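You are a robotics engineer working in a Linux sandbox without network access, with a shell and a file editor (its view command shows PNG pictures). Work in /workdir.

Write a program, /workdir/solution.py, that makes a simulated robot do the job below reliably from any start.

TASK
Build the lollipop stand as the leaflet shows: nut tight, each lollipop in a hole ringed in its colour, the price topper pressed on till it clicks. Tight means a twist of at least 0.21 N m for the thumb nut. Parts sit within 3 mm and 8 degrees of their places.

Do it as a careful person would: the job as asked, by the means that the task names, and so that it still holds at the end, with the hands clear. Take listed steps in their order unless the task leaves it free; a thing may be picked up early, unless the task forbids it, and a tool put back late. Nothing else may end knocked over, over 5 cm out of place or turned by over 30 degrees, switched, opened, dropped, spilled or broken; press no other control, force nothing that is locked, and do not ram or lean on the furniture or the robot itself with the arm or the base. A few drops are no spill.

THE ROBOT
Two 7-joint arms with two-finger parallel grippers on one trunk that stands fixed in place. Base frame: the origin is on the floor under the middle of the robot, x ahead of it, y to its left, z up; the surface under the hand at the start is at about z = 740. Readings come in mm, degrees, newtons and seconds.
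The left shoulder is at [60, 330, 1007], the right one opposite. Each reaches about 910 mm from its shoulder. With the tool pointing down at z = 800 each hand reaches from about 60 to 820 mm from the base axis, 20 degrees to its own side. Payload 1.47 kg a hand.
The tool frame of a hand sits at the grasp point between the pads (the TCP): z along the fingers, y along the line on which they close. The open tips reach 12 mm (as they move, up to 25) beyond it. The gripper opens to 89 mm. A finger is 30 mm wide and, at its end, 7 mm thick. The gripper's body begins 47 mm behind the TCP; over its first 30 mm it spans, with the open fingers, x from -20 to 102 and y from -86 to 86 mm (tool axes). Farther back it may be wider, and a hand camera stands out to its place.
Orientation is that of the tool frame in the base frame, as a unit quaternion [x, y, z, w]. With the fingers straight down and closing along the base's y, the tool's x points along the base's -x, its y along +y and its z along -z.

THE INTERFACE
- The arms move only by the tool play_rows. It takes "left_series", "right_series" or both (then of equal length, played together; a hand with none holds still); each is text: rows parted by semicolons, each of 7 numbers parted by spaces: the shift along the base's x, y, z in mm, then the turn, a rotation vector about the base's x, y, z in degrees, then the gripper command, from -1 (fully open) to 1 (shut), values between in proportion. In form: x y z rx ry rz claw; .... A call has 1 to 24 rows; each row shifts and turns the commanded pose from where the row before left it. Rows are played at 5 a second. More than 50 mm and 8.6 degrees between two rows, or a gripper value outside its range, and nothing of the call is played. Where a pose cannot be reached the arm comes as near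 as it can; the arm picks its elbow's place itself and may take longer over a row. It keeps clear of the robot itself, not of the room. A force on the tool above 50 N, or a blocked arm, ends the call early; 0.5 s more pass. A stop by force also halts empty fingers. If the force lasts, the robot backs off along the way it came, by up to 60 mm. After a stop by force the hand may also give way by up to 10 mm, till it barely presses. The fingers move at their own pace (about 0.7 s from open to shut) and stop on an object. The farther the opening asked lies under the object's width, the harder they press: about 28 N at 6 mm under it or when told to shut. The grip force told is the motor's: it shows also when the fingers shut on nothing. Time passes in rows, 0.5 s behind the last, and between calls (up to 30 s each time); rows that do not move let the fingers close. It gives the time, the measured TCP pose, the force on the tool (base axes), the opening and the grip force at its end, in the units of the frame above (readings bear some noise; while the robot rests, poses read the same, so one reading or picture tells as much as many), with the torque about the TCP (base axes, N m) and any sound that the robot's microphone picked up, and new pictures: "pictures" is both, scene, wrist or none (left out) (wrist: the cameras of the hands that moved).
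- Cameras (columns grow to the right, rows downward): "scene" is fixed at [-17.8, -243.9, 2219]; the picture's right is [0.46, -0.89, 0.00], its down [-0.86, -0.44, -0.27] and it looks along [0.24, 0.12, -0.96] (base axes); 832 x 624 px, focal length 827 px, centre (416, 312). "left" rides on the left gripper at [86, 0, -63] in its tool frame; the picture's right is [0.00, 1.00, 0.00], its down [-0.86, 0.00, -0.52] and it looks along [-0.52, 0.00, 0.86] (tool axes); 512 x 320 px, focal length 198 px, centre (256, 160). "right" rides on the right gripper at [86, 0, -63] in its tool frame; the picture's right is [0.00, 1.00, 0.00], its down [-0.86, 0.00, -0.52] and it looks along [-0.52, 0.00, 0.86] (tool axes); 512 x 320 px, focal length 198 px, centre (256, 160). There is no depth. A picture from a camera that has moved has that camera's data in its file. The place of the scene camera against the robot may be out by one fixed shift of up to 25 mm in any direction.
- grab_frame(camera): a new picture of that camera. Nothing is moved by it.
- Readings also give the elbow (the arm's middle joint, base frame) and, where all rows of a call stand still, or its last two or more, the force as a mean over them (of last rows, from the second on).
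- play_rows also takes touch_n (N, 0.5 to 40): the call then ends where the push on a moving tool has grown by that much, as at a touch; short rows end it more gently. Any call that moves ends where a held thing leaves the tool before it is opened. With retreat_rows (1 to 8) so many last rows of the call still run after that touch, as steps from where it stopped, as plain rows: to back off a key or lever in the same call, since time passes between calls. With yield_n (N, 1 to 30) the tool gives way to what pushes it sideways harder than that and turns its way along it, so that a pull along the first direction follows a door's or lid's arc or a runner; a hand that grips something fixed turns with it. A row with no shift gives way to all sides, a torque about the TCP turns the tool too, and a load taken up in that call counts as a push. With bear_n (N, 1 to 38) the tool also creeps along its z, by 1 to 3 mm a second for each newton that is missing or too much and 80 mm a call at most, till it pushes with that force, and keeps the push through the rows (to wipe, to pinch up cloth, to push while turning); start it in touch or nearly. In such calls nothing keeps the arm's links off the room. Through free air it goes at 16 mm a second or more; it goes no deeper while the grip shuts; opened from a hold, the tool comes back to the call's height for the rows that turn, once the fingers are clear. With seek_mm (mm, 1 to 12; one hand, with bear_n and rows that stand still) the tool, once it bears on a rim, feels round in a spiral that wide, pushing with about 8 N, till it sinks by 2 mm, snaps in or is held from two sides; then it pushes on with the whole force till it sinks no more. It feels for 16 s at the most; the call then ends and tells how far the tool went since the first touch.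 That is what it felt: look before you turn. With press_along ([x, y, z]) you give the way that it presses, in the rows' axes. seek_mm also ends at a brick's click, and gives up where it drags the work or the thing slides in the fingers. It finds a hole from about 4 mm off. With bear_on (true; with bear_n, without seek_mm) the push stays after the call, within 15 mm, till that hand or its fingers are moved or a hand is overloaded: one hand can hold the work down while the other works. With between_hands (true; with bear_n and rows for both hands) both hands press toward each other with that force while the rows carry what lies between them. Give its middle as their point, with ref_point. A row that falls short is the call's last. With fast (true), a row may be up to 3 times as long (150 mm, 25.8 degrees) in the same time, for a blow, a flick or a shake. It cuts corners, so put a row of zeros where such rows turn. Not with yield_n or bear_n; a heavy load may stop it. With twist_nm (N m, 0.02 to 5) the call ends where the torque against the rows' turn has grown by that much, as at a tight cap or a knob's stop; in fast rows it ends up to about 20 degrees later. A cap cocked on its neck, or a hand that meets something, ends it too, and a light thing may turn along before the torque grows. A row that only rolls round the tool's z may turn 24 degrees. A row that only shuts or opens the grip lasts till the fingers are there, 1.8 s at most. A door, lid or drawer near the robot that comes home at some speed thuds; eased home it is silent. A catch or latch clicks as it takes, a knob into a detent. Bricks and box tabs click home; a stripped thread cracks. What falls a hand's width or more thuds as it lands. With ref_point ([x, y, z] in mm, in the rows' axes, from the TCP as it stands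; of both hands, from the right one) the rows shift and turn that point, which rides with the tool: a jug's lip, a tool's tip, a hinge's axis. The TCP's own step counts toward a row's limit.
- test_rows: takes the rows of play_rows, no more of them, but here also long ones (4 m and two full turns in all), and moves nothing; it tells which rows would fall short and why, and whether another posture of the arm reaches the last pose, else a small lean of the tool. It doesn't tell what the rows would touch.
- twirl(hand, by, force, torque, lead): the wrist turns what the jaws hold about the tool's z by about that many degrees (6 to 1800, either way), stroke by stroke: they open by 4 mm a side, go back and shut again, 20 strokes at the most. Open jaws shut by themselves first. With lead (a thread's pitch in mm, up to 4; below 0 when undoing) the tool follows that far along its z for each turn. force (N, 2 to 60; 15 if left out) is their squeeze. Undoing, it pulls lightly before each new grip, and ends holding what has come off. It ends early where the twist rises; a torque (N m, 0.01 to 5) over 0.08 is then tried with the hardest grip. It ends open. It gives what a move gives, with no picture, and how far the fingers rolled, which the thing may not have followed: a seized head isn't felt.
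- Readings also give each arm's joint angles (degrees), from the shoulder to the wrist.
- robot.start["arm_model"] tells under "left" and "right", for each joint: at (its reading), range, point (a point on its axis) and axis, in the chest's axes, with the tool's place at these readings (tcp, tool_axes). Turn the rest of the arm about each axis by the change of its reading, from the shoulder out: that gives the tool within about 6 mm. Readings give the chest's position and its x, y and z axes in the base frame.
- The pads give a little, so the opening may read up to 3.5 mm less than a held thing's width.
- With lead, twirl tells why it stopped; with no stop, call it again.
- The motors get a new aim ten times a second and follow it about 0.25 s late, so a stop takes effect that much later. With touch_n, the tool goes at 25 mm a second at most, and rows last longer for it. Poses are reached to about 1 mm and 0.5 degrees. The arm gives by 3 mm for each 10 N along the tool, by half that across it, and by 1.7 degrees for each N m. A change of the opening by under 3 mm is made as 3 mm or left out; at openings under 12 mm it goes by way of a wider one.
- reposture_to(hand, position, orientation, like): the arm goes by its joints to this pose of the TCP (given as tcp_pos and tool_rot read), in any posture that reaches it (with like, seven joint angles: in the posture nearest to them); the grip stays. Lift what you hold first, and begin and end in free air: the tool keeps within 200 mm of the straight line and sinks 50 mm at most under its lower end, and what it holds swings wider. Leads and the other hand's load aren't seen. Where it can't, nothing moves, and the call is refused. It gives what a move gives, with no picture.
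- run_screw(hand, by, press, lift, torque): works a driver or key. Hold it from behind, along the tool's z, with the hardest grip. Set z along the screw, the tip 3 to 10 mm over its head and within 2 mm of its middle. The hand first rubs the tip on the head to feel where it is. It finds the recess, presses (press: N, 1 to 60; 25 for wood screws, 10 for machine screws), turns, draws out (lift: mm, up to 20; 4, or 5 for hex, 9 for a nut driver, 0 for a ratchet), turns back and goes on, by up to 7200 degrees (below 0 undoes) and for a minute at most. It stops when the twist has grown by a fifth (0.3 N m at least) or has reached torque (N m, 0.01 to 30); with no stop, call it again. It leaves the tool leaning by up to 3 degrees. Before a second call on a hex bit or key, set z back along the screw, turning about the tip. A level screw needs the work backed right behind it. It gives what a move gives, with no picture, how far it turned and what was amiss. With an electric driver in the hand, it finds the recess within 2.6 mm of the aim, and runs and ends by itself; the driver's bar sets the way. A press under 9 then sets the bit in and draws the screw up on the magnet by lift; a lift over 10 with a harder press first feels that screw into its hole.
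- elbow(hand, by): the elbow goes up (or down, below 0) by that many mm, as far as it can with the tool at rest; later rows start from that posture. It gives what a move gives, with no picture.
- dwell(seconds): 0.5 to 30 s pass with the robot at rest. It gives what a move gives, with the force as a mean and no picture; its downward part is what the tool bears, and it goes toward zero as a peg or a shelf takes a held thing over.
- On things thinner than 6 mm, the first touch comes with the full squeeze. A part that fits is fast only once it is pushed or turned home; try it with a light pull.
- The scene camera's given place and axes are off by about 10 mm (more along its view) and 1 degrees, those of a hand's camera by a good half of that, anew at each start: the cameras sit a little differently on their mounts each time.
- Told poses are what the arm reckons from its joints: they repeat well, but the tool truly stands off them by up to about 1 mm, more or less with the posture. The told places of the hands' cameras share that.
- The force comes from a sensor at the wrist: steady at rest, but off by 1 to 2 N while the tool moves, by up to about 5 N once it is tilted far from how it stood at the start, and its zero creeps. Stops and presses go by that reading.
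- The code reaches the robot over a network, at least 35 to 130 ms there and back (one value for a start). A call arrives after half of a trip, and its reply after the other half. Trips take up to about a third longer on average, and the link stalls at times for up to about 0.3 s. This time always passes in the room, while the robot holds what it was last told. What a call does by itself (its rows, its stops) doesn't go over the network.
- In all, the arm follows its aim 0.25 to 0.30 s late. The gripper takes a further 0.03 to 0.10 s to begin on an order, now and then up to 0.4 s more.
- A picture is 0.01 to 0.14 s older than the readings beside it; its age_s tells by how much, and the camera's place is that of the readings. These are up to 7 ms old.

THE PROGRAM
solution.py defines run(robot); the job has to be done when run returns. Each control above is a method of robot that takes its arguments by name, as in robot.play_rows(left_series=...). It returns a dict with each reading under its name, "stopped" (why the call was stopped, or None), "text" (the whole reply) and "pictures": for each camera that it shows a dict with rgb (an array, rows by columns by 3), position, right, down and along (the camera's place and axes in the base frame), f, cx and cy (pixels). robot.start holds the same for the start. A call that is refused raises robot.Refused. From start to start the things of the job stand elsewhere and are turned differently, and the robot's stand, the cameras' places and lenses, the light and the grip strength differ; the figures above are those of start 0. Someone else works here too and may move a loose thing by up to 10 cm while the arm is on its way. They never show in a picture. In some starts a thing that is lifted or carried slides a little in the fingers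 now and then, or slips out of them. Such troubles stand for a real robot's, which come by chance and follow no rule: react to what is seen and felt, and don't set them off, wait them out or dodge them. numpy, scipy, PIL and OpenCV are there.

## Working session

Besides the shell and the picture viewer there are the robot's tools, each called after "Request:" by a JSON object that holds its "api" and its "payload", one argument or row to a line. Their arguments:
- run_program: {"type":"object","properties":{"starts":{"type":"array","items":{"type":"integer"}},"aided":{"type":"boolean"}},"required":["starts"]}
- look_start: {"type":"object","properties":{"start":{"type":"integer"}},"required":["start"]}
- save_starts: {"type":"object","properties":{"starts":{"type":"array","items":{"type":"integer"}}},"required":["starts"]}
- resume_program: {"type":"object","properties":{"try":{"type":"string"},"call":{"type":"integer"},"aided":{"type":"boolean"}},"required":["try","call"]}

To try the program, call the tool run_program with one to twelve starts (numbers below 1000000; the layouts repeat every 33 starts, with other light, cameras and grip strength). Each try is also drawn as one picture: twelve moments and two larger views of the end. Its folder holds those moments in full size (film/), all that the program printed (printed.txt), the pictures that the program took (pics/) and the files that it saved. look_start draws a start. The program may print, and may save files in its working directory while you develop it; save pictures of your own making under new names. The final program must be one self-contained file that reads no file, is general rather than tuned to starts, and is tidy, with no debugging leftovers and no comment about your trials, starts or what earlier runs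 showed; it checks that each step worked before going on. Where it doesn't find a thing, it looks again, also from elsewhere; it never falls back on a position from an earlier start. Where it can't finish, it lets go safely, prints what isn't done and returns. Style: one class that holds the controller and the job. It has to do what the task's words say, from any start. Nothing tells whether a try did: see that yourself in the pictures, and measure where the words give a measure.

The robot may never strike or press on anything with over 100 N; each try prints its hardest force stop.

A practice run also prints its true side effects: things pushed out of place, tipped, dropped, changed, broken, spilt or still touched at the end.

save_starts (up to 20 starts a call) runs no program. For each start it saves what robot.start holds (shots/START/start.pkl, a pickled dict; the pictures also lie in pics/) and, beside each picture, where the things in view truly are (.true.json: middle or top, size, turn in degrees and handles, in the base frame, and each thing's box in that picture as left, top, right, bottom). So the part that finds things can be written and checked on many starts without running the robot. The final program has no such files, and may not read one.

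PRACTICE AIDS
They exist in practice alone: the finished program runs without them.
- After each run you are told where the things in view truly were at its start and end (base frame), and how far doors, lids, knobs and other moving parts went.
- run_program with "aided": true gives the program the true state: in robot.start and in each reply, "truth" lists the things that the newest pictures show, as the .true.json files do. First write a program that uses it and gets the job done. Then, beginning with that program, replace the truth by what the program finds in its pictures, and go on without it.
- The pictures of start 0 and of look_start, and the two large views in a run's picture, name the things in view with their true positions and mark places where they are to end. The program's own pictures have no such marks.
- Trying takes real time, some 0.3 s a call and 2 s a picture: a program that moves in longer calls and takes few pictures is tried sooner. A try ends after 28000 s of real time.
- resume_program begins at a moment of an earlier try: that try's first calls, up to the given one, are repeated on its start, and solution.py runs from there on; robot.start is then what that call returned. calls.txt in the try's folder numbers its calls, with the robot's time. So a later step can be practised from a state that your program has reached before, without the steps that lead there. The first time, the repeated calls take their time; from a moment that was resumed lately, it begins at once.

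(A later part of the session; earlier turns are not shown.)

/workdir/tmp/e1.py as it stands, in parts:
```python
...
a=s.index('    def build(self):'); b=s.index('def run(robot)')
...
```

View /workdir/runs/038_start128/film.png

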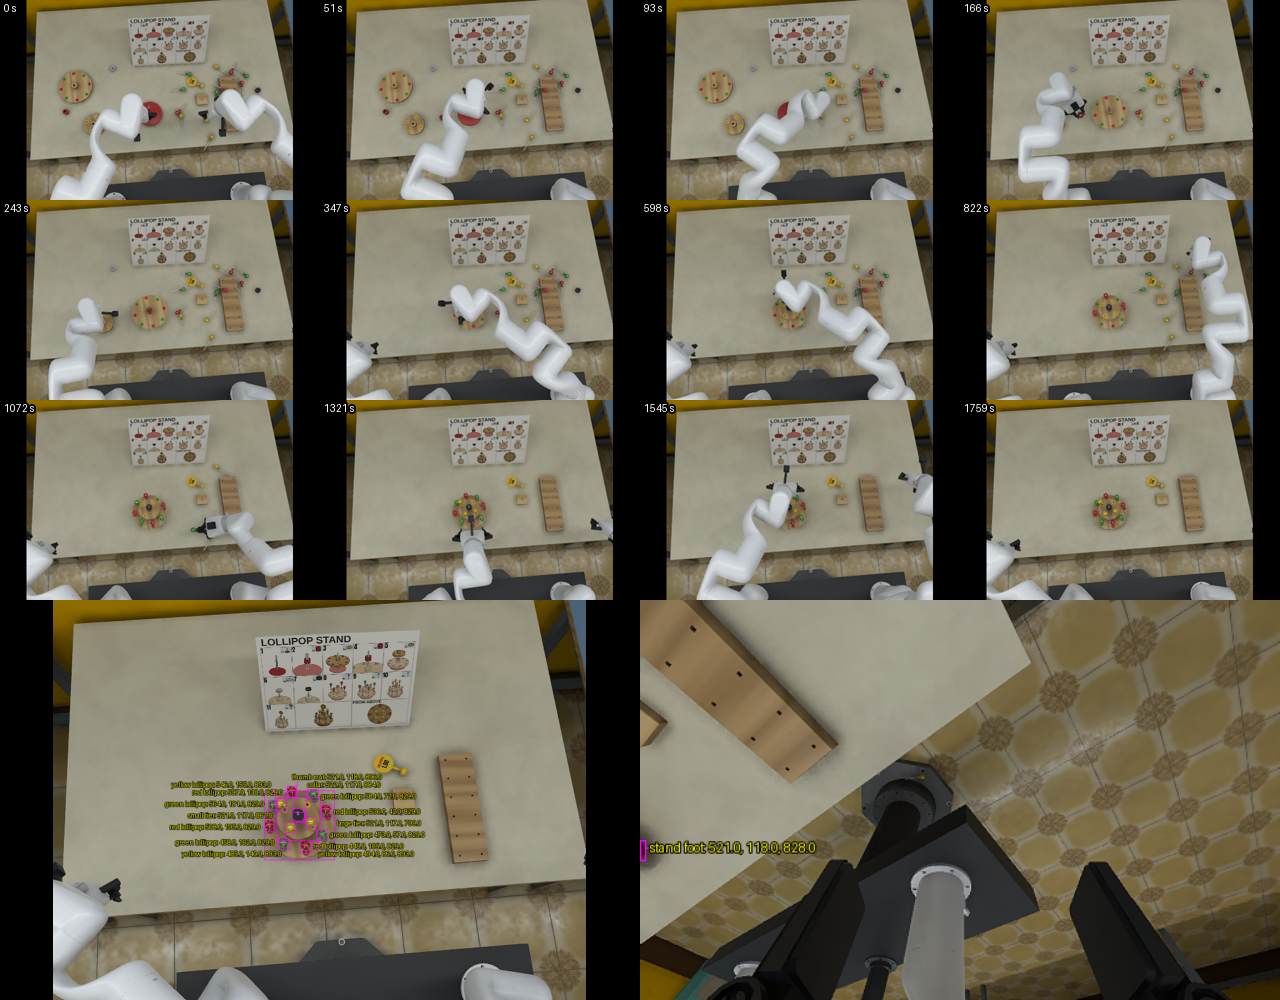

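```bash
cd /workdir && cp -r src bak/src_038 && python - <<'EOF'
import glob
for s in (99,128):
    P=sorted((int(f.split('/')[-1].split('_')[0]),f[:-4].split('_')[-1][0]) for f in glob.glob(f'/workdir/runs/038_start{s}/pics/*.png'))
    print(s,' '.join(f'{n}{h}' for n,h in P if n<14 or 520<n<800))
EOF
```

```text
99 0l 0r 0s 3l 3r 4l 4r 5l 5r 7l 7r 8l 8r 10l 10r 528l 528r 529l 529r 531l 531r 532l 532r 533l 533r 534l 534r 538r 549l 549r 563l 564l 570l 575r 586l 586r 604l 604r 605l 605r 606l 606r 607l 607r 608l 608r 609l 609r 610l 610r 611l 611r 612l 612r 613l 613r 614l 614r 615l 615r 616l 616r 618l 618r 619l 619r 620l 620r 621l 621r 622l 622r 628r 642l 642r 658l 659l 666l 671r 683l 683r 697l 698l 704l 708l 726r 739l 739r 749l 750l 755l 762l 762r 763l 763r 764l 764r 765l 765r 766l 766r 767l 767r 769l 769r 770l 770r 771l 771r 772l 772r 773l 773r 774l 774r 775l 775r 776l 776r 777l 777r 778l 778r 779l 779r 780l 780r 790l 790r 791l 791r 792l 792r 793l 793r 794l 794r 795l 795r 796l 796r 797l 797r 799l 799r
128 0l 0r 0s 3l 3r 4l 4r 5l 5r 7l 7r 8l 8r 10l 10r 529l 530l 537l 542r 554l 554r 565l 566l 573l 579r 591l 591r 604l 605l 612l 616l 628l 628r 642r 643r 650r 655l 667l 667r 682r 683r 690r 696l 696r 697l 697r 698l 698r 699l 699r 700l 700r 701l 701r 702l 702r 703l 703r 704l 704r 705l 705r 706l 706r 707l 707r 708l 708r 710l 710r 711l 711r 712l 712r 713l 713r 714l 714r 724l 724r 725l 725r 726l 726r 727l 727r 728l 728r 729l 729r 730l 730r 731l 731r 732l 732r 733l 733r 734l 734r 735l 735r 736l 736r 737l 737r 739l 739r 740l 740r 741l 741r 742l 742r 752l 752r 753l 753r 754l 754r 755l 755r 756l 756r 757l 757r 758l 758r 759l 759r 760l 760r 761l 761r 762l 762r 763l 763r 764l 764r 765l 765r 766l 766r 767l 767r 769l 769r 770l 770r 780l 780r 781l 781r 782l 782r 783l 783r 784l 784r 785l 785r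 786l 786r 787l 787r 788l 788r 789l 789r 790l 790r 791l 791r 792l 792r 793l 793r 794l 794r 795l 795r 796l 796r 797l 797r
```

```bash
cd /workdir; ls runs | tail -15; ls runs/038_start128; ls runs/038_start128/pics | grep png | tr '\n' ' '; cat runs/038_start128/printed.txt; cat tmp/t1.py
```

```text
035_start87
036_start87
037_start83
038_start103
038_start104
038_start106
038_start116
038_start118
038_start120
038_start122
038_start123
038_start127
038_start128
038_start131
038_start99
calls.txt
film
film.png
pics
printed.txt
solution.py
000_left.png 000_right.png 000_scene.png 003_left.png 003_right.png 004_left.png 004_right.png 005_left.png 005_right.png 007_left.png 007_right.png 008_left.png 008_right.png 010_left.png 010_right.png 018_left.png 021_left.png 025_left.png 028_left.png 032_left.png 045_left.png 058_left.png 062_left.png 071_left.png 085_left.png 088_left.png 097_left.png 107_left.png 109_left.png 117_left.png 123_left.png 123_right.png 124_left.png 124_right.png 125_left.png 125_right.png 127_left.png 127_right.png 128_left.png 128_right.png 129_left.png 129_right.png 134_left.png 145_left.png 145_right.png 146_left.png 146_right.png 147_left.png 147_right.png 149_left.png 149_right.png 150_left.png 150_right.png 151_left.png 151_right.png 157_left.png 165_left.png 174_left.png 178_left.png 188_left.png 197_left.png 203_right.png 205_right.png 208_right.png 210_right.png 213_right.png 224_right.png 237_right.png 243_left.png 255_left.png 255_right.png 265_right.png 266_right.png 274_right.png 276_right.png 287_left.png 287_right.png 301_left.png 302_left.png 309_left.png 316_right.png 331_left.png 331_right.png 332_left.png 332_right.png 333_left.png 333_right.png 335_left.png 335_right.png 336_left.png 336_right.png 337_left.png 337_right.png 338_left.png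 338_right.png 339_left.png 339_right.png 340_left.png 340_right.png 341_left.png 341_right.png 342_left.png 342_right.png 343_left.png 343_right.png 344_left.png 344_right.png 346_left.png 346_right.png 347_left.png 347_right.png 348_left.png 348_right.png 349_left.png 349_right.png 350_left.png 350_right.png 355_left.png 370_left.png 370_right.png 381_right.png 382_right.png 389_right.png 392_right.png 404_left.png 404_right.png 417_left.png 418_left.png 426_left.png 431_right.png 444_left.png 444_right.png 456_left.png 457_left.png 464_left.png 466_left.png 478_left.png 478_right.png 493_right.png 494_right.png 501_right.png 506_right.png 517_left.png 517_right.png 529_left.png 530_left.png 537_left.png 542_right.png 554_left.png 554_right.png 565_left.png 566_left.png 573_left.png 579_right.png 591_left.png 591_right.png 604_left.png 605_left.png 612_left.png 616_left.png 628_left.png 628_right.png 642_right.png 643_right.png 650_right.png 655_left.png 667_left.png 667_right.png 682_right.png 683_right.png 690_right.png 696_left.png 696_right.png 697_left.png 697_right.png 698_left.png 698_right.png 699_left.png 699_right.png 700_left.png 700_right.png 701_left.png 701_right.png 702_left.png 702_right.png 703_left.png 703_right.png 704_left.png 704_right.png 705_left.png 705_right.png 706_left.png 706_right.png 707_left.png 707_right.png 708_left.png 708_right.png 710_left.png 710_right.png 711_left.png 711_right.png 712_left.png 712_right.png 713_left.png 713_right.png 714_left.png 714_right.png 724_left.png 724_right.png 725_left.png 725_right.png 726_left.png 726_right.png 727_left.png 727_right.png 728_left.png 728_right.png 729_left.png 729_right.png 730_left.png 730_right.png 731_left.png 731_right.png 732_left.png 732_right.png 733_left.png 733_right.png 734_left.png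 734_right.png 735_left.png 735_right.png 736_left.png 736_right.png 737_left.png 737_right.png 739_left.png 739_right.png 740_left.png 740_right.png 741_left.png 741_right.png 742_left.png 742_right.png 752_left.png 752_right.png 753_left.png 753_right.png 754_left.png 754_right.png 755_left.png 755_right.png 756_left.png 756_right.png 757_left.png 757_right.png 758_left.png 758_right.png 759_left.png 759_right.png 760_left.png 760_right.png 761_left.png 761_right.png 762_left.png 762_right.png 763_left.png 763_right.png 764_left.png 764_right.png 765_left.png 765_right.png 766_left.png 766_right.png 767_left.png 767_right.png 769_left.png 769_right.png 770_left.png 770_right.png 780_left.png 780_right.png 781_left.png 781_right.png 782_left.png 782_right.png 783_left.png 783_right.png 784_left.png 784_right.png 785_left.png 785_right.png 786_left.png 786_right.png 787_left.png 787_right.png 788_left.png 788_right.png 789_left.png 789_right.png 790_left.png 790_right.png 791_left.png 791_right.png 792_left.png 792_right.png 793_left.png 793_right.png 794_left.png 794_right.png 795_left.png 795_right.png 796_left.png 796_right.png 797_left.png 797_right.png 807_left.png 807_right.png 808_left.png 808_right.png 809_left.png 809_right.png 810_left.png 810_right.png 811_left.png 811_right.png 812_left.png 812_right.png 813_left.png 813_right.png 814_left.png 814_right.png 815_left.png 815_right.png 816_left.png 816_right.png 817_left.png 817_right.png 818_left.png 818_right.png 819_left.png 819_right.png 820_left.png 820_right.png 821_left.png 821_right.png 822_left.png 822_right.png 823_left.png 823_right.png 824_left.png 824_right.png 834_left.png 834_right.png 836_left.png 836_right.png 837_left.png 837_right.png 838_left.png 838_right.png 839_left.png 839_right.png 840_left.png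 840_right.png 841_left.png 841_right.png 842_left.png 842_right.png 843_left.png 843_right.png 844_left.png 844_right.png 845_left.png 845_right.png 846_left.png 846_right.png 847_left.png 847_right.png 848_left.png 848_right.png 849_left.png 849_right.png 850_left.png 850_right.png 851_left.png 851_right.png 852_left.png 852_right.png 864_left.png 864_right.png 865_left.png 865_right.png 866_left.png 866_right.png 867_left.png 867_right.png 868_left.png 868_right.png 869_left.png 869_right.png 870_left.png 870_right.png 872_left.png 872_right.png 873_left.png 873_right.png 874_left.png 874_right.png 875_left.png 875_right.png 876_left.png 876_right.png 877_left.png 877_right.png 878_left.png 878_right.png 879_left.png 879_right.png 880_left.png 880_right.png 881_left.png 881_right.png 882_left.png 882_right.png Setback: the small tier has slipped out of the left hand.
Setback: the small tier has slipped out of the left hand.
Setback: the red has slipped out of the right hand.
Setback: no yellow is to be seen.
Setback: no yellow is to be seen.
Setback: no yellow is to be seen.
Setback: no yellow is to be seen.
Setback: no yellow is to be seen.
Setback: no yellow is to be seen.
Setback: no yellow is to be seen.
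Setback: no yellow is to be seen.
Stopping: no yellow is to be seen.
Not done: stand 1 yellow lollipop(s); press the topper on.
exec(open('/workdir/dev/lab.py').read())
exec(''.join(open(f).read() for f in sorted(glob.glob('/workdir/src/[m-z]_*.py'))))
def builder(run,n):
    S=snap(run,n); B=StandBuilder.__new__(StandBuilder); st=S.raw['start']
    B.arms={h:arm_from_model(st['arm_model'][h],np.array(st['chest position']),np.array(st['chest axes'])) for h in HANDS}
    B.loose,B.stack,B.planted,B.sighted=S.loose,S.stack,set(S.planted),set(S.sighted); return B
def sviews(run,n):
    R=[r for r in recs(run) if n<r['n']<=n+6]; return [rview(run,r['n'],r['hand']) for r in R]
import json
def plain_view(f):
    p=json.load(open(f.replace('.png','.json'))); p['rgb']=cv2.imread(f)[...,::-1]; hand=f[:-4].split('_')[-1]
    C=np.array([p['right'],p['down'],p['along']]).T; L=np.array([[0,1,0],[-.857,0,-.515],[-.515,0,.857]]).T
    R=Rotation.from_matrix(C@L.T).as_matrix()
    return make_view(p,hand,(np.array(p['position'])-R@CAMERA,R),88.8,np.zeros(6))
def plain_builder(run):
    B=StandBuilder.__new__(StandBuilder); B.balance={}; B.mounts={h:np.zeros(6) for h in HANDS}
    V=[plain_view(f) for f in sorted(glob.glob(run_dir(run)+'/pics/0*_[lr]*.png'))[2:14]]; B.calibrate(V); return B
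def plain_views(B,run,ns):
    V=[plain_view(f) for n in ns for f in sorted(glob.glob(run_dir(run)+'/pics/%03d_[lr]*.png'%n))]
    for v in V: mount_view(v,B.mounts[v.hand]); find_tones(v,B.balance[v.hand])
    return V
```

```bash
cd /workdir; wc src/*.py; cat src/o_handling.py
```

```text
   161    822   6117 src/a_geometry.py
   199   1252   8839 src/b_models.py
   208   1380  10706 src/c_vision.py
   257   1895  14032 src/d_detect.py
   366   2491  18011 src/e_planning.py
   248   1535  12904 src/m_motion.py
   151    856   7648 src/n_seeing.py
   139    879   7685 src/o_handling.py
   458   2707  23949 src/p_job.py
  2187  13817 109891 total

    # -------------------------------------------------------------- handling

    def holding(self, hand):
        return self.opening(hand) > self.held[hand].width - 3

    def check_load(self, hand):
        held = self.held[hand]
        if held is not None and not self.holding(hand):
            self.held[hand] = None
            raise Setback(f"the {held.kind} has slipped out of the {hand} hand")

    def pinch(self, hand, width, **options):
        """Closes the fingers, and tells whether they have something of this width between them."""
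        self.grip(hand, width - 10, **options)
        return width - 2.5 < self.opening(hand) < width + 2.5

    def approach(self, thing, grasp):
        """Brings a hand over a thing for a last look, and gives the thing as it shows; None if it lies otherwise than thought."""
        hand, hover = grasp.hand, raised(grasp.pose, HOVER)
        self.park(OTHER[hand])
        self.gap[hand] = max(grasp.opening, 44 * (clearance(hover, 44, self.solid()) > 8))
        self.travel(hand, hover, grasp.pose, look=True)
        seen = refit(thing, [self.view(hand)])
        if seen is None or norm(seen.place - thing.place) > 8:
            seen = self.look_closer(hand, thing)
            if seen is None:
                raise Setback(f"the {thing.kind} is not where it was")
            if norm(seen.place - thing.place) > 4 or norm(seen.rot[:, 2] - thing.rot[:, 2]) > 0.1:
                return None
            self.loose = [thing if t is seen else t for t in self.loose]
            self.gap[hand] = grasp.opening
            self.travel(hand, hover, grasp.pose)
        if self.gap[hand] != grasp.opening:
            self.grip(hand, grasp.opening)
        return altered(seen, place=thing.place) if norm(seen.place - thing.place) < 2.5 else seen

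    def pick(self, thing, grasp):
        """Takes a thing off the table, unless it turns out to lie otherwise. Tells whether it did."""
        hand, seen = grasp.hand, self.approach(thing, grasp)
        if seen is None:
            return False
        spin = turn(rotvec(seen.rot @ thing.rot.T) * UP) if thing.kind in LYING else np.eye(3)
        pose = (seen.place - thing.place) * vec(1, 1, 0) + thing.place + spin @ (grasp.pose[0] - thing.place), spin @ grasp.pose[1]
        if descent_room(pose, grasp.opening, grasp.width, self.solid(thing)) < 0.1:
            pose = grasp.pose
        self.move(hand, raised(pose, 32))
        self.shift(hand, (pose[0] - self.pose(hand)[0]) * vec(0.7, 0.7, 0) + (pose[0][2] - self.aim[hand][0][2]) * UP, step=5, touch_n=5)
        if self.pose(hand)[0][2] > pose[0][2] + 3:
            raise self.mishap(hand, pose, f"the fingers met something on their way to the {thing.kind}")
        if not self.pinch(hand, grasp.width):
            raise self.mishap(hand, pose, f"the fingers did not close on the {thing.kind}")
        self.loose = [t for t in self.loose if t is not thing]
        self.take(hand, seen, grasp.width)
        self.lift(hand)
        return True

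    def take(self, hand, thing, width):
        """Notes how a thing sits between the fingers that have just closed on it, which centre it and line up its stem."""
        place, rot = compose(inverse(self.pose(hand)), pose_of(thing))
        if abs(rot[1, 2]) < 0.65:
            place = place * vec(1, 0, 1)
            if thing.kind == "topper" or width < HEAD:
                rot = swing(rot[:, 2], unit(rot[:, 2] * vec(1, 0, 1))) @ rot
        self.held[hand] = altered(thing, place=place, rot=rot, width=width, views=[])

    def lift(self, hand):
        """Lifts what a hand has taken, drawing it out first if it lies under the stand's rim."""
        body, axis = solid_of([self.carried(hand)]), self.stack[0].place
        under = 98 - (norm(body[:, :2] - axis[:2]) - body[:, 3]).min()
        if len(self.stack) > 2 and under > 0 and body[:, 2].min() < TABLE + 30:
            self.shift(hand, 4 * UP)
            self.shift(hand, under * unit((self.aim[hand][0] - axis) * vec(1, 1, 0)), step=10)
        self.shift(hand, 12 * UP, step=6)
        self.shift(hand, (HOVER - 12) * UP, step=25)
        self.check_load(hand)

    def release(self, hand, gap):
        self.held[hand] = None
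        self.grip(hand, gap)

    def lay_down(self, hand, users=()):
        """Lays what a hand holds on a free part of the table that the users' hands reach well."""
        held = self.held[hand]
        gap = min(held.width + 18, 50)
        solid = np.r_[self.solid(), solid_of(self.vacated)]
        pose = free_spot(self.arms, hand, users or [hand], held, self.pose(hand), gap, solid, self.stack[0].place)
        if pose is None:
            raise Setback(f"there is no room to lay the {held.kind} down")
        self.travel(hand, raised(pose, HOVER), pose)
        self.move(hand, raised(pose, 14), step=25)
        self.move(hand, raised(pose, -6), step=3, touch_n=2.5)
        self.check_load(hand)
        self.loose.append(at_rest(self.carried(hand)))
        self.release(hand, gap)
        self.shift(hand, HOVER * UP, step=25)

    def relocate(self, thing, users):
        """Moves a thing to where it is easier to take; if no hand gets at it, moves a neighbour that is in the way."""
        near = [t for t in self.loose if t.kind not in FIXTURES and distance(t, thing) < 50]
        for leeway, other in product((0, 1.2), sorted(near, key=lambda t: (t is not thing, distance(t, thing)))):
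            grasp = best_grasp(self.arms, all_grasps(other), self.solid(other) - vec(0, 0, 0, leeway))
            if grasp is not None:
                if self.pick(other, grasp):
                    self.vacated.append(other)
                    self.lay_down(grasp.hand, users)
                return
        raise Setback(f"no hand can take the {thing.kind}")

    def hand_over(self, giver, lean, taking):
        """Passes a lollipop or the topper to the other hand, which takes it by its upper end."""
        taker, held = OTHER[giver], self.held[giver]
        giving = meeting(self.arms, giver, held, taking, self.solid())
        if giving is None:
            raise Setback("the hands find no place to meet")
        self.travel(giver, giving)
        width, opening, standoff = (SIGN_WIDTH, 30, 60) if held.kind == "topper" else (2 * HEAD, 45, 45)
        self.gap[taker] = opening
        expected = pose_of(self.carried(giver))
        self.travel(taker, backed(compose(expected, taking), standoff), compose(expected, taking))
        self.play({h: [self.aim[h]] for h in HANDS}, look=True)
        self.check_load(giver)
        slack = vec(3, 3, 5, 3, 3, 5) if held.kind == "topper" else vec(3, 3, 5, 0.02, 0.02, 0.02)
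        seen = fit([altered(held, place=0 * UP, rot=np.eye(3), slack=slack,
                            views=[in_frame(self.view(h), *expected) for h in HANDS])], (10, 6, 3, 2))
        if seen.support < 0.3:
            raise Setback(f"the {held.kind} does not sit in the {giver} hand as it should")
        pose = compose(compose(expected, pose_of(seen)), taking)
        self.move(taker, backed(pose, standoff - 10))
        self.shift(taker, pose[0] - self.pose(taker)[0], step=5, touch_n=4)
        if norm(self.pose(taker)[0] - pose[0]) > 4 or not self.pinch(taker, width):
            self.grip(taker, opening)
            self.move(taker, backed(self.aim[taker], standoff))
            raise Setback(f"the {taker} hand did not get hold of the {held.kind}")
        self.held[taker] = altered(put(held, axial_grip(held.kind, lean)), width=width)
        self.release(giver, held.width + 22)
        self.move(giver, backed(self.aim[giver], 60), step=20)
        self.check_load(taker)
        self.park(giver)
```

```bash
cd /workdir; cat src/p_job.py
```

```text
    # ------------------------------------------------------------ the column

    def lying(self, kind):
        things = [t for t in self.loose if t.kind == kind]
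        if not things:
            raise Setback(f"no {kind} is to be seen")
        return things

    def holes(self, colour):
        """The free holes ringed in a colour: each as its tier's place in the stack and its ring's number."""
        return [(k, n) for k, part in enumerate(self.stack) for n, ring in enumerate(RINGS.get(part.kind, ()))
                if ring[0] == colour and (k, n) not in self.planted]

    def standing(self, hole):
        """A lollipop as it stands in a hole."""
        colour = RINGS[self.stack[hole[0]].kind][hole[1]][0]
        return make_thing(colour, self.hole_place(hole) + (STICK - HOLE_DEPTH) * UP, DOWN)

    def hole_place(self, hole):
        part = self.stack[hole[0]]
        return part.place + part.rot @ RINGS[part.kind][hole[1]][1]

    def finished_solid(self):
        """The stand as it will be."""
        foot = self.stack[0]
        parts = [make_thing(kind, foot.place + seat * UP, foot.rot) for kind, seat, _ in COLUMN]
        return solid_of([foot, *parts, *(make_thing(colour, p.place + p.rot @ at + (STICK - HOLE_DEPTH) * UP, DOWN)
                                         for p in parts for colour, at in RINGS.get(p.kind, ()))])

    def crowding(self):
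        """The loose parts that the finished stand would cover or keep the hands from."""
        axis, stand = self.stack[0].place, self.finished_solid()
        fixed = solid_of([t for t in self.loose if t.kind in FIXTURES])
        for thing in self.loose:
            near = norm(solid_of([thing])[:, :2] - axis[:2]).min()
            if thing.kind not in (*FIXTURES, "large tier") and near < 190:
                if near < 104 or best_grasp(self.arms, all_grasps(thing), np.r_[stand, fixed], limit=4) is None:
                    yield thing

    def make_room(self):
        """Moves aside what lies too near the foot, while the hands can still get at it."""
        for _ in range(8):
            thing = next((t for t in self.crowding() if best_grasp(self.arms, all_grasps(t), self.solid(t))), None)
            if thing is None:
                return
            self.relocate(thing, HANDS if thing.kind in LYING else ["left"])

    def plan_threading(self, kind, seat, leans):
        """The best part of a kind, with a grasp that brings it onto the post; and the hands that reach the post."""
        foot, yaws = self.stack[0], np.arange(0, 360, 10)
        solid = solid_of(self.loose + self.stack[1:]) if leans[0] else self.solid()
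        costs = {(h, lean): delivery_costs(self.arms[h], [upright_grip(kind, foot.place + seat * UP, yaw, lean) for yaw in yaws],
                                           50, solid, POST_TOP + 15 - seat) + 0.5 * (h not in self.sighted)
                 for h in HANDS for lean in leans}

        def sequel_for(thing):
            def sequel(hand, grasp):
                spins = yaws - grasp.yaw
                if kind in RINGS:
                    spins = azimuth(foot.rot[:, 0]) - azimuth(thing.rot[:, 0]) + np.arange(0, 360, 90)
                dear = costs[hand, grasp.lean][np.round((grasp.yaw + spins) / 10).astype(int) % len(yaws)]
                dear = dear + np.abs(wrap(spins)) / 300
                return dear.min(), spins[dear.argmin()]
            return sequel
        plans = [(best_grasp(self.arms, upright_grasps(t, leans), self.solid(t), sequel_for(t)), t) for t in self.lying(kind)]
        able = [h for h in HANDS if any(np.isfinite(costs[h, lean]).any() for lean in leans)]
        return *min(plans, key=lambda plan: plan[0].cost if plan[0] else np.inf), able

    def thread(self, kind, seat, leans):
        """Brings a part down the post onto its seat."""
        self.sight_stand("left")
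        if kind == "large tier":
            self.make_room()
        for _ in range(7):
            grasp, thing, able = self.plan_threading(kind, seat, leans)
            if not able:
                raise Setback("no hand reaches the post")
            if grasp is None:
                self.relocate(thing, able[:1])
            elif grasp.hand not in self.sighted:
                self.sight_stand(grasp.hand)
            elif self.pick(thing, grasp):
                break
        else:
            raise Setback(f"no hand can bring the {kind} to the post")
        hand = grasp.hand
        yaw = azimuth(self.carried(hand).rot[:, 0]) + grasp.plan
        if kind in RINGS:
            yaw += wrap(azimuth(self.stack[0].rot[:, 0]) - yaw, 90)
        self.travel(hand, self.on_post(hand, POST_TOP + 15, yaw), look=True)
        self.check_stand(hand)
        self.lower(hand, seat, yaw)
        self.stack.append(make_thing(kind, self.stack[0].place + seat * UP, turn(azimuth(self.carried(hand).rot[:, 0]) * UP)))
        if kind == "nut" and self.holding(hand):
            self.screw(hand)
        else:
            self.release(hand, 50)
        self.leave_post(hand)

    def leave_post(self, hand):
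        self.shift(hand, (TABLE + POST_TOP + 45 - self.aim[hand][0][2]) * UP, step=25, look=True)
        self.check_stand(hand)

    def on_post(self, hand, height, yaw):
        """The tool's pose that holds its part upright on the post's axis."""
        return compose((self.stack[0].place + height * UP, turn(yaw * UP)), inverse(pose_of(self.held[hand])))

    def check_stand(self, hand):
        """Checks the stand's place by a hand's newest picture, as far as its load leaves the stand in sight."""
        gauge = self.gauges()[-1]
        seen = fit([altered(gauge, views=[self.view_past_load(hand)])], (8, 4, 2, 1.5))
        if seen.sighted >= 40 and (seen.support < 0.3 or norm(seen.place - gauge.place) > 5):
            raise Setback("the stand is not where it was")

    def lower(self, hand, seat, yaw):
        """Lowers a held part over the stud and along the post till it bears on its seat, or slips down to it."""
        held, twists, stalls = self.held[hand], [7, -7, 14, -14, 22, -22, 30, -30, 38, -38, 45], 0
        end = seat + 7 * (held.kind == "nut")
        self.settle(hand, self.on_post(hand, POST_TOP + 3, yaw), held.place)
        self.check_load(hand)
        while self.holding(hand):
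            height = self.height(hand)
            if height < end - 9:
                raise Setback(f"the {held.kind} met no seat")
            if stalls == 3 or norm((self.carried(hand).place - self.stack[0].place)[:2]) > 11:
                raise Setback(f"the {held.kind} does not go down the post")
            goal, step = next((goal, step) for goal, step in ((POST_TOP - 8, 2), (max(TAPER[1], end + 6), 5),
                                                              (max(TAPER[0], end + 6), 3), (end + 6, 5), (end - 12, 2))
                              if goal < height - 2)
            if not self.shift(hand, (goal - height) * UP, step=step, touch_n=4) or not self.holding(hand):
                continue
            height = self.height(hand)
            if height < end + 2.5:
                return
            self.move(hand, rest=3, bear_n=5, seek_mm=4 + 2 * stalls if height > POST_TOP - 6 else 2, press_along=[0, 0, -1])
            if self.height(hand) < height - 2:
                stalls = 0
            elif height < min(end + 12, POST_TOP - 8):
                return
            elif held.kind in RINGS and TAPER[0] < height < TAPER[1] and twists:
                self.shift(hand, (TAPER[1] - height) * UP, step=5)
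                self.settle(hand, self.on_post(hand, TAPER[1], yaw + twists.pop(0)), held.place)
            else:
                stalls += 1
                self.shift(hand, 4 * UP)
                self.settle(hand, self.on_post(hand, height + 4, yaw), held.place)

    def height(self, hand):
        """How high over the table a hand has its load."""
        return self.carried(hand).place[2] - TABLE

    def screw(self, hand):
        """Turns the nut between the fingers down the thread till it is tight."""
        self.held[hand] = None
        for _ in range(6):
            stopped = self.call("twirl", hand=hand, by=1080, force=20, torque=TIGHT, lead=PITCH)["stopped"]
            self.aim[hand], self.gap[hand] = self.pose(hand), self.opening(hand)
            if stopped and "torque asked for" in stopped:
                self.tight = True
                return
        raise Setback("the nut does not come tight")

    def tighten(self):
        """Takes hold again of a nut that sits loose on the stud, and tightens it."""
        nut = altered(self.stack[-1], place=self.stack[-1].place + 5 * UP)
        grasp = best_grasp(self.arms, upright_grasps(nut, (0,)), solid_of(self.loose + self.stack[:-2]))
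        if grasp is None:
            raise Setback("no hand reaches the nut")
        if grasp.hand not in self.sighted:
            return self.sight_stand(grasp.hand)
        self.park(OTHER[grasp.hand])
        self.gap[grasp.hand] = grasp.opening
        self.travel(grasp.hand, raised(grasp.pose, HOVER), look=True)
        self.check_stand(grasp.hand)
        self.settle(grasp.hand, raised(grasp.pose, 25))
        if self.shift(grasp.hand, -25 * UP, step=5, touch_n=4) or not self.pinch(grasp.hand, grasp.width):
            raise self.mishap(grasp.hand, grasp.pose, "the fingers did not close on the nut")
        self.screw(grasp.hand)
        self.leave_post(grasp.hand)

    # --------------------------------------------------------- the lollipops

    def plan_passing(self, kind, targets):
        """The best thing of a kind, with a grasp from which it can be stood at one of the targets.

        The targets are places for the thing, by a key each. A thing that lies has to pass to the other hand."""
        solid, ends = self.solid(), {}
        yaws = np.arange(0, 360, 15) if kind in COLOURS else azimuth(self.stack[0].rot[:, 0]) + np.arange(0, 360, 90)
        for hand in HANDS:
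            for lean in STANDING_LEANS:
                options = [(key, (place - rot @ axial_grip(kind, lean)[0], rot))
                           for key, place in targets.items() for rot in (tool_axes(yaw, lean) for yaw in yaws)]
                costs = delivery_costs(self.arms[hand], [pose for _, pose in options], 36, solid, 50)
                if kind in COLOURS:
                    mouths = np.array([self.hole_place(hole) for hole, _ in options])
                    costs += blindness([raised(pose, HOLE_DEPTH + 8) for _, pose in options], mouths, solid)
                ends[hand, lean] = costs.min() + abs(lean + 5) / 15 + 0.5 * (hand not in self.sighted), options[costs.argmin()]

        def sequel_for(thing):
            def sequel(hand, grasp):
                if on_socket(thing):
                    cost, (key, pose) = ends[hand, grasp.lean]
                    return cost, (hand, grasp.lean, None, key, pose)
                giving, best = compose(inverse(pose_of(thing)), grasp.pose), (np.inf, None)
                for lean in STANDING_LEANS:
                    cost, (key, pose) = ends[OTHER[hand], lean]
                    for taking in taking_poses(kind, giving, lean) if cost < best[0] else ():
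                        total = cost + tightness(passing_room(giving, grasp.width + 22, taking), 15, 5)
                        best = min(best, (total, (OTHER[hand], lean, taking, key, pose)), key=lambda entry: entry[0])
                return best
            return sequel
        best = None, self.lying(kind)[0]
        for thing in self.lying(kind):
            grasps = stick_grasps if kind in COLOURS else sign_grasps if on_socket(thing) else socket_grasps
            grasp = best_grasp(self.arms, grasps(thing), self.solid(thing), sequel_for(thing), best[0].cost if best[0] else np.inf)
            best = (grasp, thing) if grasp else best
        return best

    def fetch(self, kind, targets):
        """Gets a lollipop or the topper into the hand that is to stand it. Gives the hand, the target's key and the pose."""
        for _ in range(8):
            grasp, thing = self.plan_passing(kind, targets())
            if grasp is None:
                self.relocate(thing, HANDS)
                continue
            hand, lean, taking, key, pose = grasp.plan
            if hand not in self.sighted:
                self.sight_stand(hand)
            elif self.pick(thing, grasp):
                if hand != grasp.hand:
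                    self.hand_over(grasp.hand, lean, taking)
                return hand, key, pose
        raise Setback(f"no hand can bring the {kind} to the stand")

    def plant(self, colour):
        """Stands a lollipop in a free hole of its colour."""
        hand, hole, pose = self.fetch(colour, lambda: {hole: self.standing(hole).place for hole in self.holes(colour)})
        self.held[hand].slack = vec(1.2, 0.3, 3.5, 0.02, 0.02, 0.02)
        self.travel(hand, raised(pose, HOLE_DEPTH + 30), look=True)
        toward = unit(pose[1][:, 0] * vec(1, 1, 0))
        for offset in (0, 0, 2, -2, 3.5, -3.5):
            views = [self.view_past_load(hand)]
            self.aim_stick(hand, self.find_ring(hole, views), pose[1])
            if self.insert(hand, self.find_ring(hole, views + [self.view_past_load(hand)]) + offset * toward, pose[1]):
                break
        else:
            raise self.mishap(hand, pose, f"the {colour} lollipop does not go into its hole")
        self.release(hand, 38)
        self.shift(hand, 45 * UP, step=15, look=True)
        self.planted.add(hole)
        if shows(self.standing(hole), [self.view(hand)]) is False:
            raise Setback(f"the {colour} lollipop does not stand in its hole")

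    def find_ring(self, hole, views):
        """The place of a hole, by its ring in some views."""
        lollipop = self.standing(hole)
        ring = fit([altered(lollipop, place=self.hole_place(hole), rot=np.eye(3), parts=[spot(lollipop.kind, 9.25, 0)],
                            solid=beads(0 * UP), slack=ROUND, views=views)], (7, 4, 2, 1.5))
        if ring.support < 0.4:
            raise Setback(f"the {lollipop.kind} ring is not where it was")
        return ring.place

    def insert(self, hand, mouth, rot):
        """Lowers the held stick into a hole, and tells whether it bears on the bottom.

        If it meets the tier's top instead, that tells just how far it stands out from the hand, and it is lifted again."""
        tip, pose = self.stick_pose(hand, mouth, rot)
        self.move(hand, raised(pose, 13), step=12)
        self.settle(hand, raised(pose, 7), tip)
        touched = self.shift(hand, -(HOLE_DEPTH + 14) * UP, step=2.5, touch_n=3)
        self.check_load(hand)
        depth, held = pose[0][2] - self.pose(hand)[0][2], self.held[hand]
        if touched and depth > 7:
            return True
        if touched:
            self.held[hand] = altered(held, place=held.place - (depth + 1) * held.rot[:, 2], slack=vec(2, 0.3, 0.3, 0.02, 0.02, 0.02))
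        self.shift(hand, (max(depth, 0) + 26) * UP, step=10, look=True)
        return False

    def aim_stick(self, hand, mouth, rot):
        """Holds a lollipop's tip before plain wood beside a hole, where it shows best, and measures how it points."""
        view, held, solid = self.view(hand), self.held[hand], self.solid()
        tip, (_, upright) = self.stick_pose(hand, mouth, rot)
        sight = unit(upright @ (CAMERA - tip))
        spots = mouth + np.concatenate([away * heading(np.arange(0, 360, 20.0)) for away in (18, 24)])
        patch = slab(14, 8, 0, 3)[:, :3] @ turn(azimuth(sight) * UP).T - 3 * unit(sight * vec(1, 1, 0))
        tips = spots + 18 / sight[2] * sight
        poses = [(place - upright @ tip, upright) for place in tips]
        axis = self.stack[0].place[:2]
        overhang = norm((spots[:, None] + patch)[..., :2] - axis).max(1) - norm(mouth[:2] - axis) - 9
        costs = (30 * (1 - shown([view], "wood", spots[:, None] + patch).mean(1)) + np.maximum(overhang, 0) / 2 + norm(tips - mouth) / 15
                 + blindness(poses, tips, solid) + tightness(self.room_at(hand, poses, solid, cKDTree(solid[:, :3])), 10, 4))
        if np.isfinite(costs.min()):
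            self.move(hand, poses[costs.argmin()], step=15, look=True)
        view = self.view(hand)
        view = in_frame(view, *view.tool)
        head = fit([altered(held, views=[view])], (6, 3, 2, 1.5)).place
        way, clarity = held_stick(view, head, held.rot[:, 2])
        self.held[hand] = put(held, (head, frame(way, EX) if clarity > 0.2 else held.rot))
        if norm(rot @ self.held[hand].rot[:, 2] + UP) > 0.25:
            raise Setback(f"the {held.kind} lollipop sits askew in the fingers")

    def stick_pose(self, hand, target, rot):
        """A held stick's tip in the tool frame, and the tool's pose, near some axes, that stands it upright at a target."""
        held = self.held[hand]
        tip, rot = held.place + STICK * held.rot[:, 2], swing(rot @ held.rot[:, 2], -UP) @ rot
        return tip, (target - rot @ tip, rot)

    # ------------------------------------------------------------ the topper

    def crown(self):
        """Presses the price topper onto the stud till it clicks.

        It first sets the socket's rim on the stud, to feel how far the socket stands out from the hand."""
        hand, _, (place, rot) = self.fetch("topper", lambda: {"stud": self.stack[0].place + STUD * UP})
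        self.travel(hand, raised((place, rot), 45), look=True)
        self.check_stand(hand)
        view = self.view(hand)
        self.find_socket(hand, view)
        self.touch_stud(hand, rot, 8 * rot[:, 1], 10)
        self.held[hand].place = self.held[hand].place + (POST_TOP - self.height(hand)) * UP @ rot
        self.find_socket(hand, view)
        self.sounds = ""
        for reach in (4, 7, 10):
            self.shift(hand, (POST_TOP + 4 - self.height(hand)) * UP, step=5)
            self.touch_stud(hand, rot, 0 * UP, 4)
            self.move(hand, rest=8, bear_n=8, press_along=[0, 0, -1])
            if self.height(hand) > POST_TOP - 4:
                self.move(hand, rest=3, bear_n=8, seek_mm=reach, press_along=[0, 0, -1])
            if self.height(hand) < POST_TOP - 4:
                break
        else:
            raise Setback("the topper does not go onto the stud")
        self.press_home(hand)
        self.stack.append(put(self.held[hand], (self.stack[0].place + STUD * UP, self.carried(hand).rot)))
        self.release(hand, 30)
        self.shift(hand, 60 * UP, step=15)

    def find_socket(self, hand, view):
        """Measures in a view how far the held topper's socket lies off the tool's axis."""
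        held = self.held[hand]
        socket = fit([altered(held, parts=held.parts[:1], views=[in_frame(view, *view.tool)],
                              slack=vec(4, 0.5, 0.02, 0.02, 0.02, 0.02))], (6, 4, 2, 1.5))
        if socket.support < 0.3:
            raise Setback("the topper sits askew in the fingers")
        self.held[hand] = put(held, pose_of(socket))

    def touch_stud(self, hand, rot, aside, height):
        """Lowers the topper, from a height over the stud and so far aside of it, till it touches."""
        socket = self.held[hand].place
        self.settle(hand, (self.stack[0].place + (POST_TOP + height) * UP + aside - rot @ socket, rot), socket)
        touched = self.shift(hand, -(height + 12) * UP, step=2, touch_n=3)
        self.check_load(hand)
        if not touched:
            raise Setback("the topper does not meet the stud")

    def press_home(self, hand):
        """Presses ever harder on the topper till it snaps; failing that, tries with a light pull whether it is fast."""
        for force in (16, 24, 32, 38, 38):
            if "snap" in self.sounds:
                break
            self.move(hand, rest=10, bear_n=force, press_along=[0, 0, -1])
        height = self.height(hand)
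        self.move(hand, rest=6, bear_n=1, press_along=[0, 0, -1])
        if "snap" not in self.sounds:
            self.shift(hand, 8 * UP, step=1, touch_n=3)
            if self.height(hand) > height + 2:
                raise Setback("the topper does not click")

    # --------------------------------------------------------------- the job

    def back_off(self, hand):
        """Takes a hand straight up from whatever it was at."""
        if self.held[hand] is None:
            self.grip(hand, max(self.gap[hand], min(self.opening(hand) + 15, 50)))
        place = self.aim[hand][0]
        near = self.stack and norm(place[:2] - self.stack[0].place[:2]) < 130
        clear = TABLE + (POST_TOP + (105 if self.held[hand] is not None else 70) if near else 110)
        if place[2] < clear:
            self.shift(hand, (clear - place[2]) * UP, step=20)

    def free_hands(self):
        """Lays down what the hands hold, and parks them."""
        for hand in HANDS:
            self.back_off(hand)
        for hand in sorted(HANDS, key=lambda h: self.held[h] is not None):
            if self.held[hand] is not None:
                self.lay_down(hand)
            self.park(hand)

    def persist(self, done, step, *arguments):
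        """Works at a step till it is done; after a setback it frees the hands and takes a fresh look at everything."""
        setbacks, troubled = 0, False
        while troubled or not done():
            try:
                if troubled:
                    self.free_hands()
                    self.survey()
                    troubled = False
                else:
                    step(*arguments)
                    setbacks, self.vacated = 0, []
            except TROUBLES as trouble:
                print(f"Setback: {trouble}.")
                setbacks, troubled = setbacks + 1, True
                if setbacks > PATIENCE:
                    raise

    def undone(self):
        """What is still to do."""
        tasks = [f"put the {kind} on the post" for kind, _, _ in COLUMN[max(len(self.stack) - 1, 0):]]
        tasks += ["tighten the nut"] * (not self.tight)
        for colour in COLOURS:
            count = COUNTS[colour] - sum(t.kind == colour for t in self.built())
            tasks += [f"stand {count} {colour} lollipop(s)"] * (count > 0)
        return tasks + ["press the topper on"] * (len(self.stack) < len(COLUMN) + 2)

    def work(self):
        """Does the leaflet's steps in their order, looks the stand over, and makes good what is missing."""
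        self.persist(lambda: self.stack, self.find_foot)
        for count, part in enumerate(COLUMN, 2):
            self.persist(lambda: len(self.stack) >= count, self.thread, *part)
        self.persist(lambda: self.tight, self.tighten)
        for _ in range(3):
            for colour in COLOURS:
                self.persist(lambda: not self.holes(colour), self.plant, colour)
            self.persist(lambda: len(self.stack) > len(COLUMN) + 1, self.crown)
            self.free_hands()
            self.survey()
            if not any(self.holes(colour) for colour in COLOURS):
                return

    def find_foot(self):
        self.survey()
        if not self.stack:
            raise Setback("the stand's foot is not to be seen")

    def let_go(self):
        """Sets a load that found no better place down gently, right below its hand."""
        for hand in HANDS:
            if self.held[hand] is not None:
                self.shift(hand, (TABLE - self.aim[hand][0][2]) * UP, step=5, touch_n=2.5)
                self.release(hand, 50)
                self.back_off(hand)

    def build(self):
        """Does the job, leaves the hands empty and clear, and tells what is not done."""
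        for stage in (self.work, self.free_hands, self.let_go):
            try:
                stage()
            except TROUBLES as trouble:
                print(f"Stopping: {trouble}.")
        print("Not done: " + "; ".join(self.undone()) + "." if self.undone() else "The stand is built.")


def run(robot):
    StandBuilder(robot).build()
```

```bash
cd /workdir; cat > tmp/sh.py <<'E'
import sys,cv2,numpy as np,glob
run=sys.argv[1]; ims=[]
for n in sys.argv[2:]:
    f=glob.glob('/workdir/runs/%s/pics/%s_%s*.png'%(run,n[:-1],n[-1]))[0]
    im=cv2.imread(f); cv2.putText(im,n,(5,20),0,.7,(0,0,255),2); ims.append(im)
while len(ims)%3: ims.append(ims[0]*0)
cv2.imwrite('/workdir/tmp/a.png',np.vstack([np.hstack(ims[i:i+3]) for i in range(0,len(ims),3)]))
E
python tmp/sh.py 038_start128 431r 466l 506r 542r 579r 616l 655l 696l 696r; sed -n 525,700p runs/038_start128/calls.txt | cut -c1-150 | head -60
```

```text
525 1106.7 s elbow
526 1106.9 s test_rows
527 1107.2 s test_rows
528 1110.8 s play_rows
529 1111.0 s test_rows
530 1114.4 s play_rows
531 1115.4 s play_rows
532 1117.1 s play_rows
533 1120.0 s play_rows
534 1121.3 s play_rows
535 1122.3 s play_rows
536 1123.6 s play_rows
537 1124.1 s test_rows
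538 1126.7 s play_rows
539 1126.8 s test_rows
540 1130.6 s play_rows
541 1131.7 s play_rows
542 1132.5 s play_rows
543 1134.8 s play_rows
544 1136.6 s play_rows
545 1137.7 s play_rows
546 1139.1 s play_rows
547 1140.4 s elbow
548 1140.5 s test_rows
549 1144.7 s play_rows
550 1145.6 s elbow
551 1146.0 s test_rows
552 1146.2 s test_rows
553 1151.6 s play_rows
554 1152.8 s play_rows
555 1154.3 s play_rows
556 1155.6 s play_rows
557 1156.7 s play_rows
558 1157.7 s play_rows
559 1158.8 s play_rows
560 1161.4 s play_rows
561 1162.4 s play_rows
562 1163.9 s play_rows
563 1165.8 s elbow
564 1166.0 s test_rows
565 1166.5 s test_rows
566 1170.0 s play_rows
567 1171.0 s play_rows
568 1171.9 s play_rows
569 1173.9 s play_rows
570 1175.1 s play_rows
571 1176.2 s play_rows
572 1177.4 s play_rows
573 1178.8 s elbow
574 1178.9 s test_rows
575 1183.4 s play_rows
576 1183.5 s test_rows
577 1186.3 s play_rows
578 1187.4 s play_rows
579 1188.3 s play_rows
580 1190.3 s play_rows
581 1191.6 s play_rows
582 1192.6 s play_rows
583 1193.9 s play_rows
584 1195.0 s elbow
```

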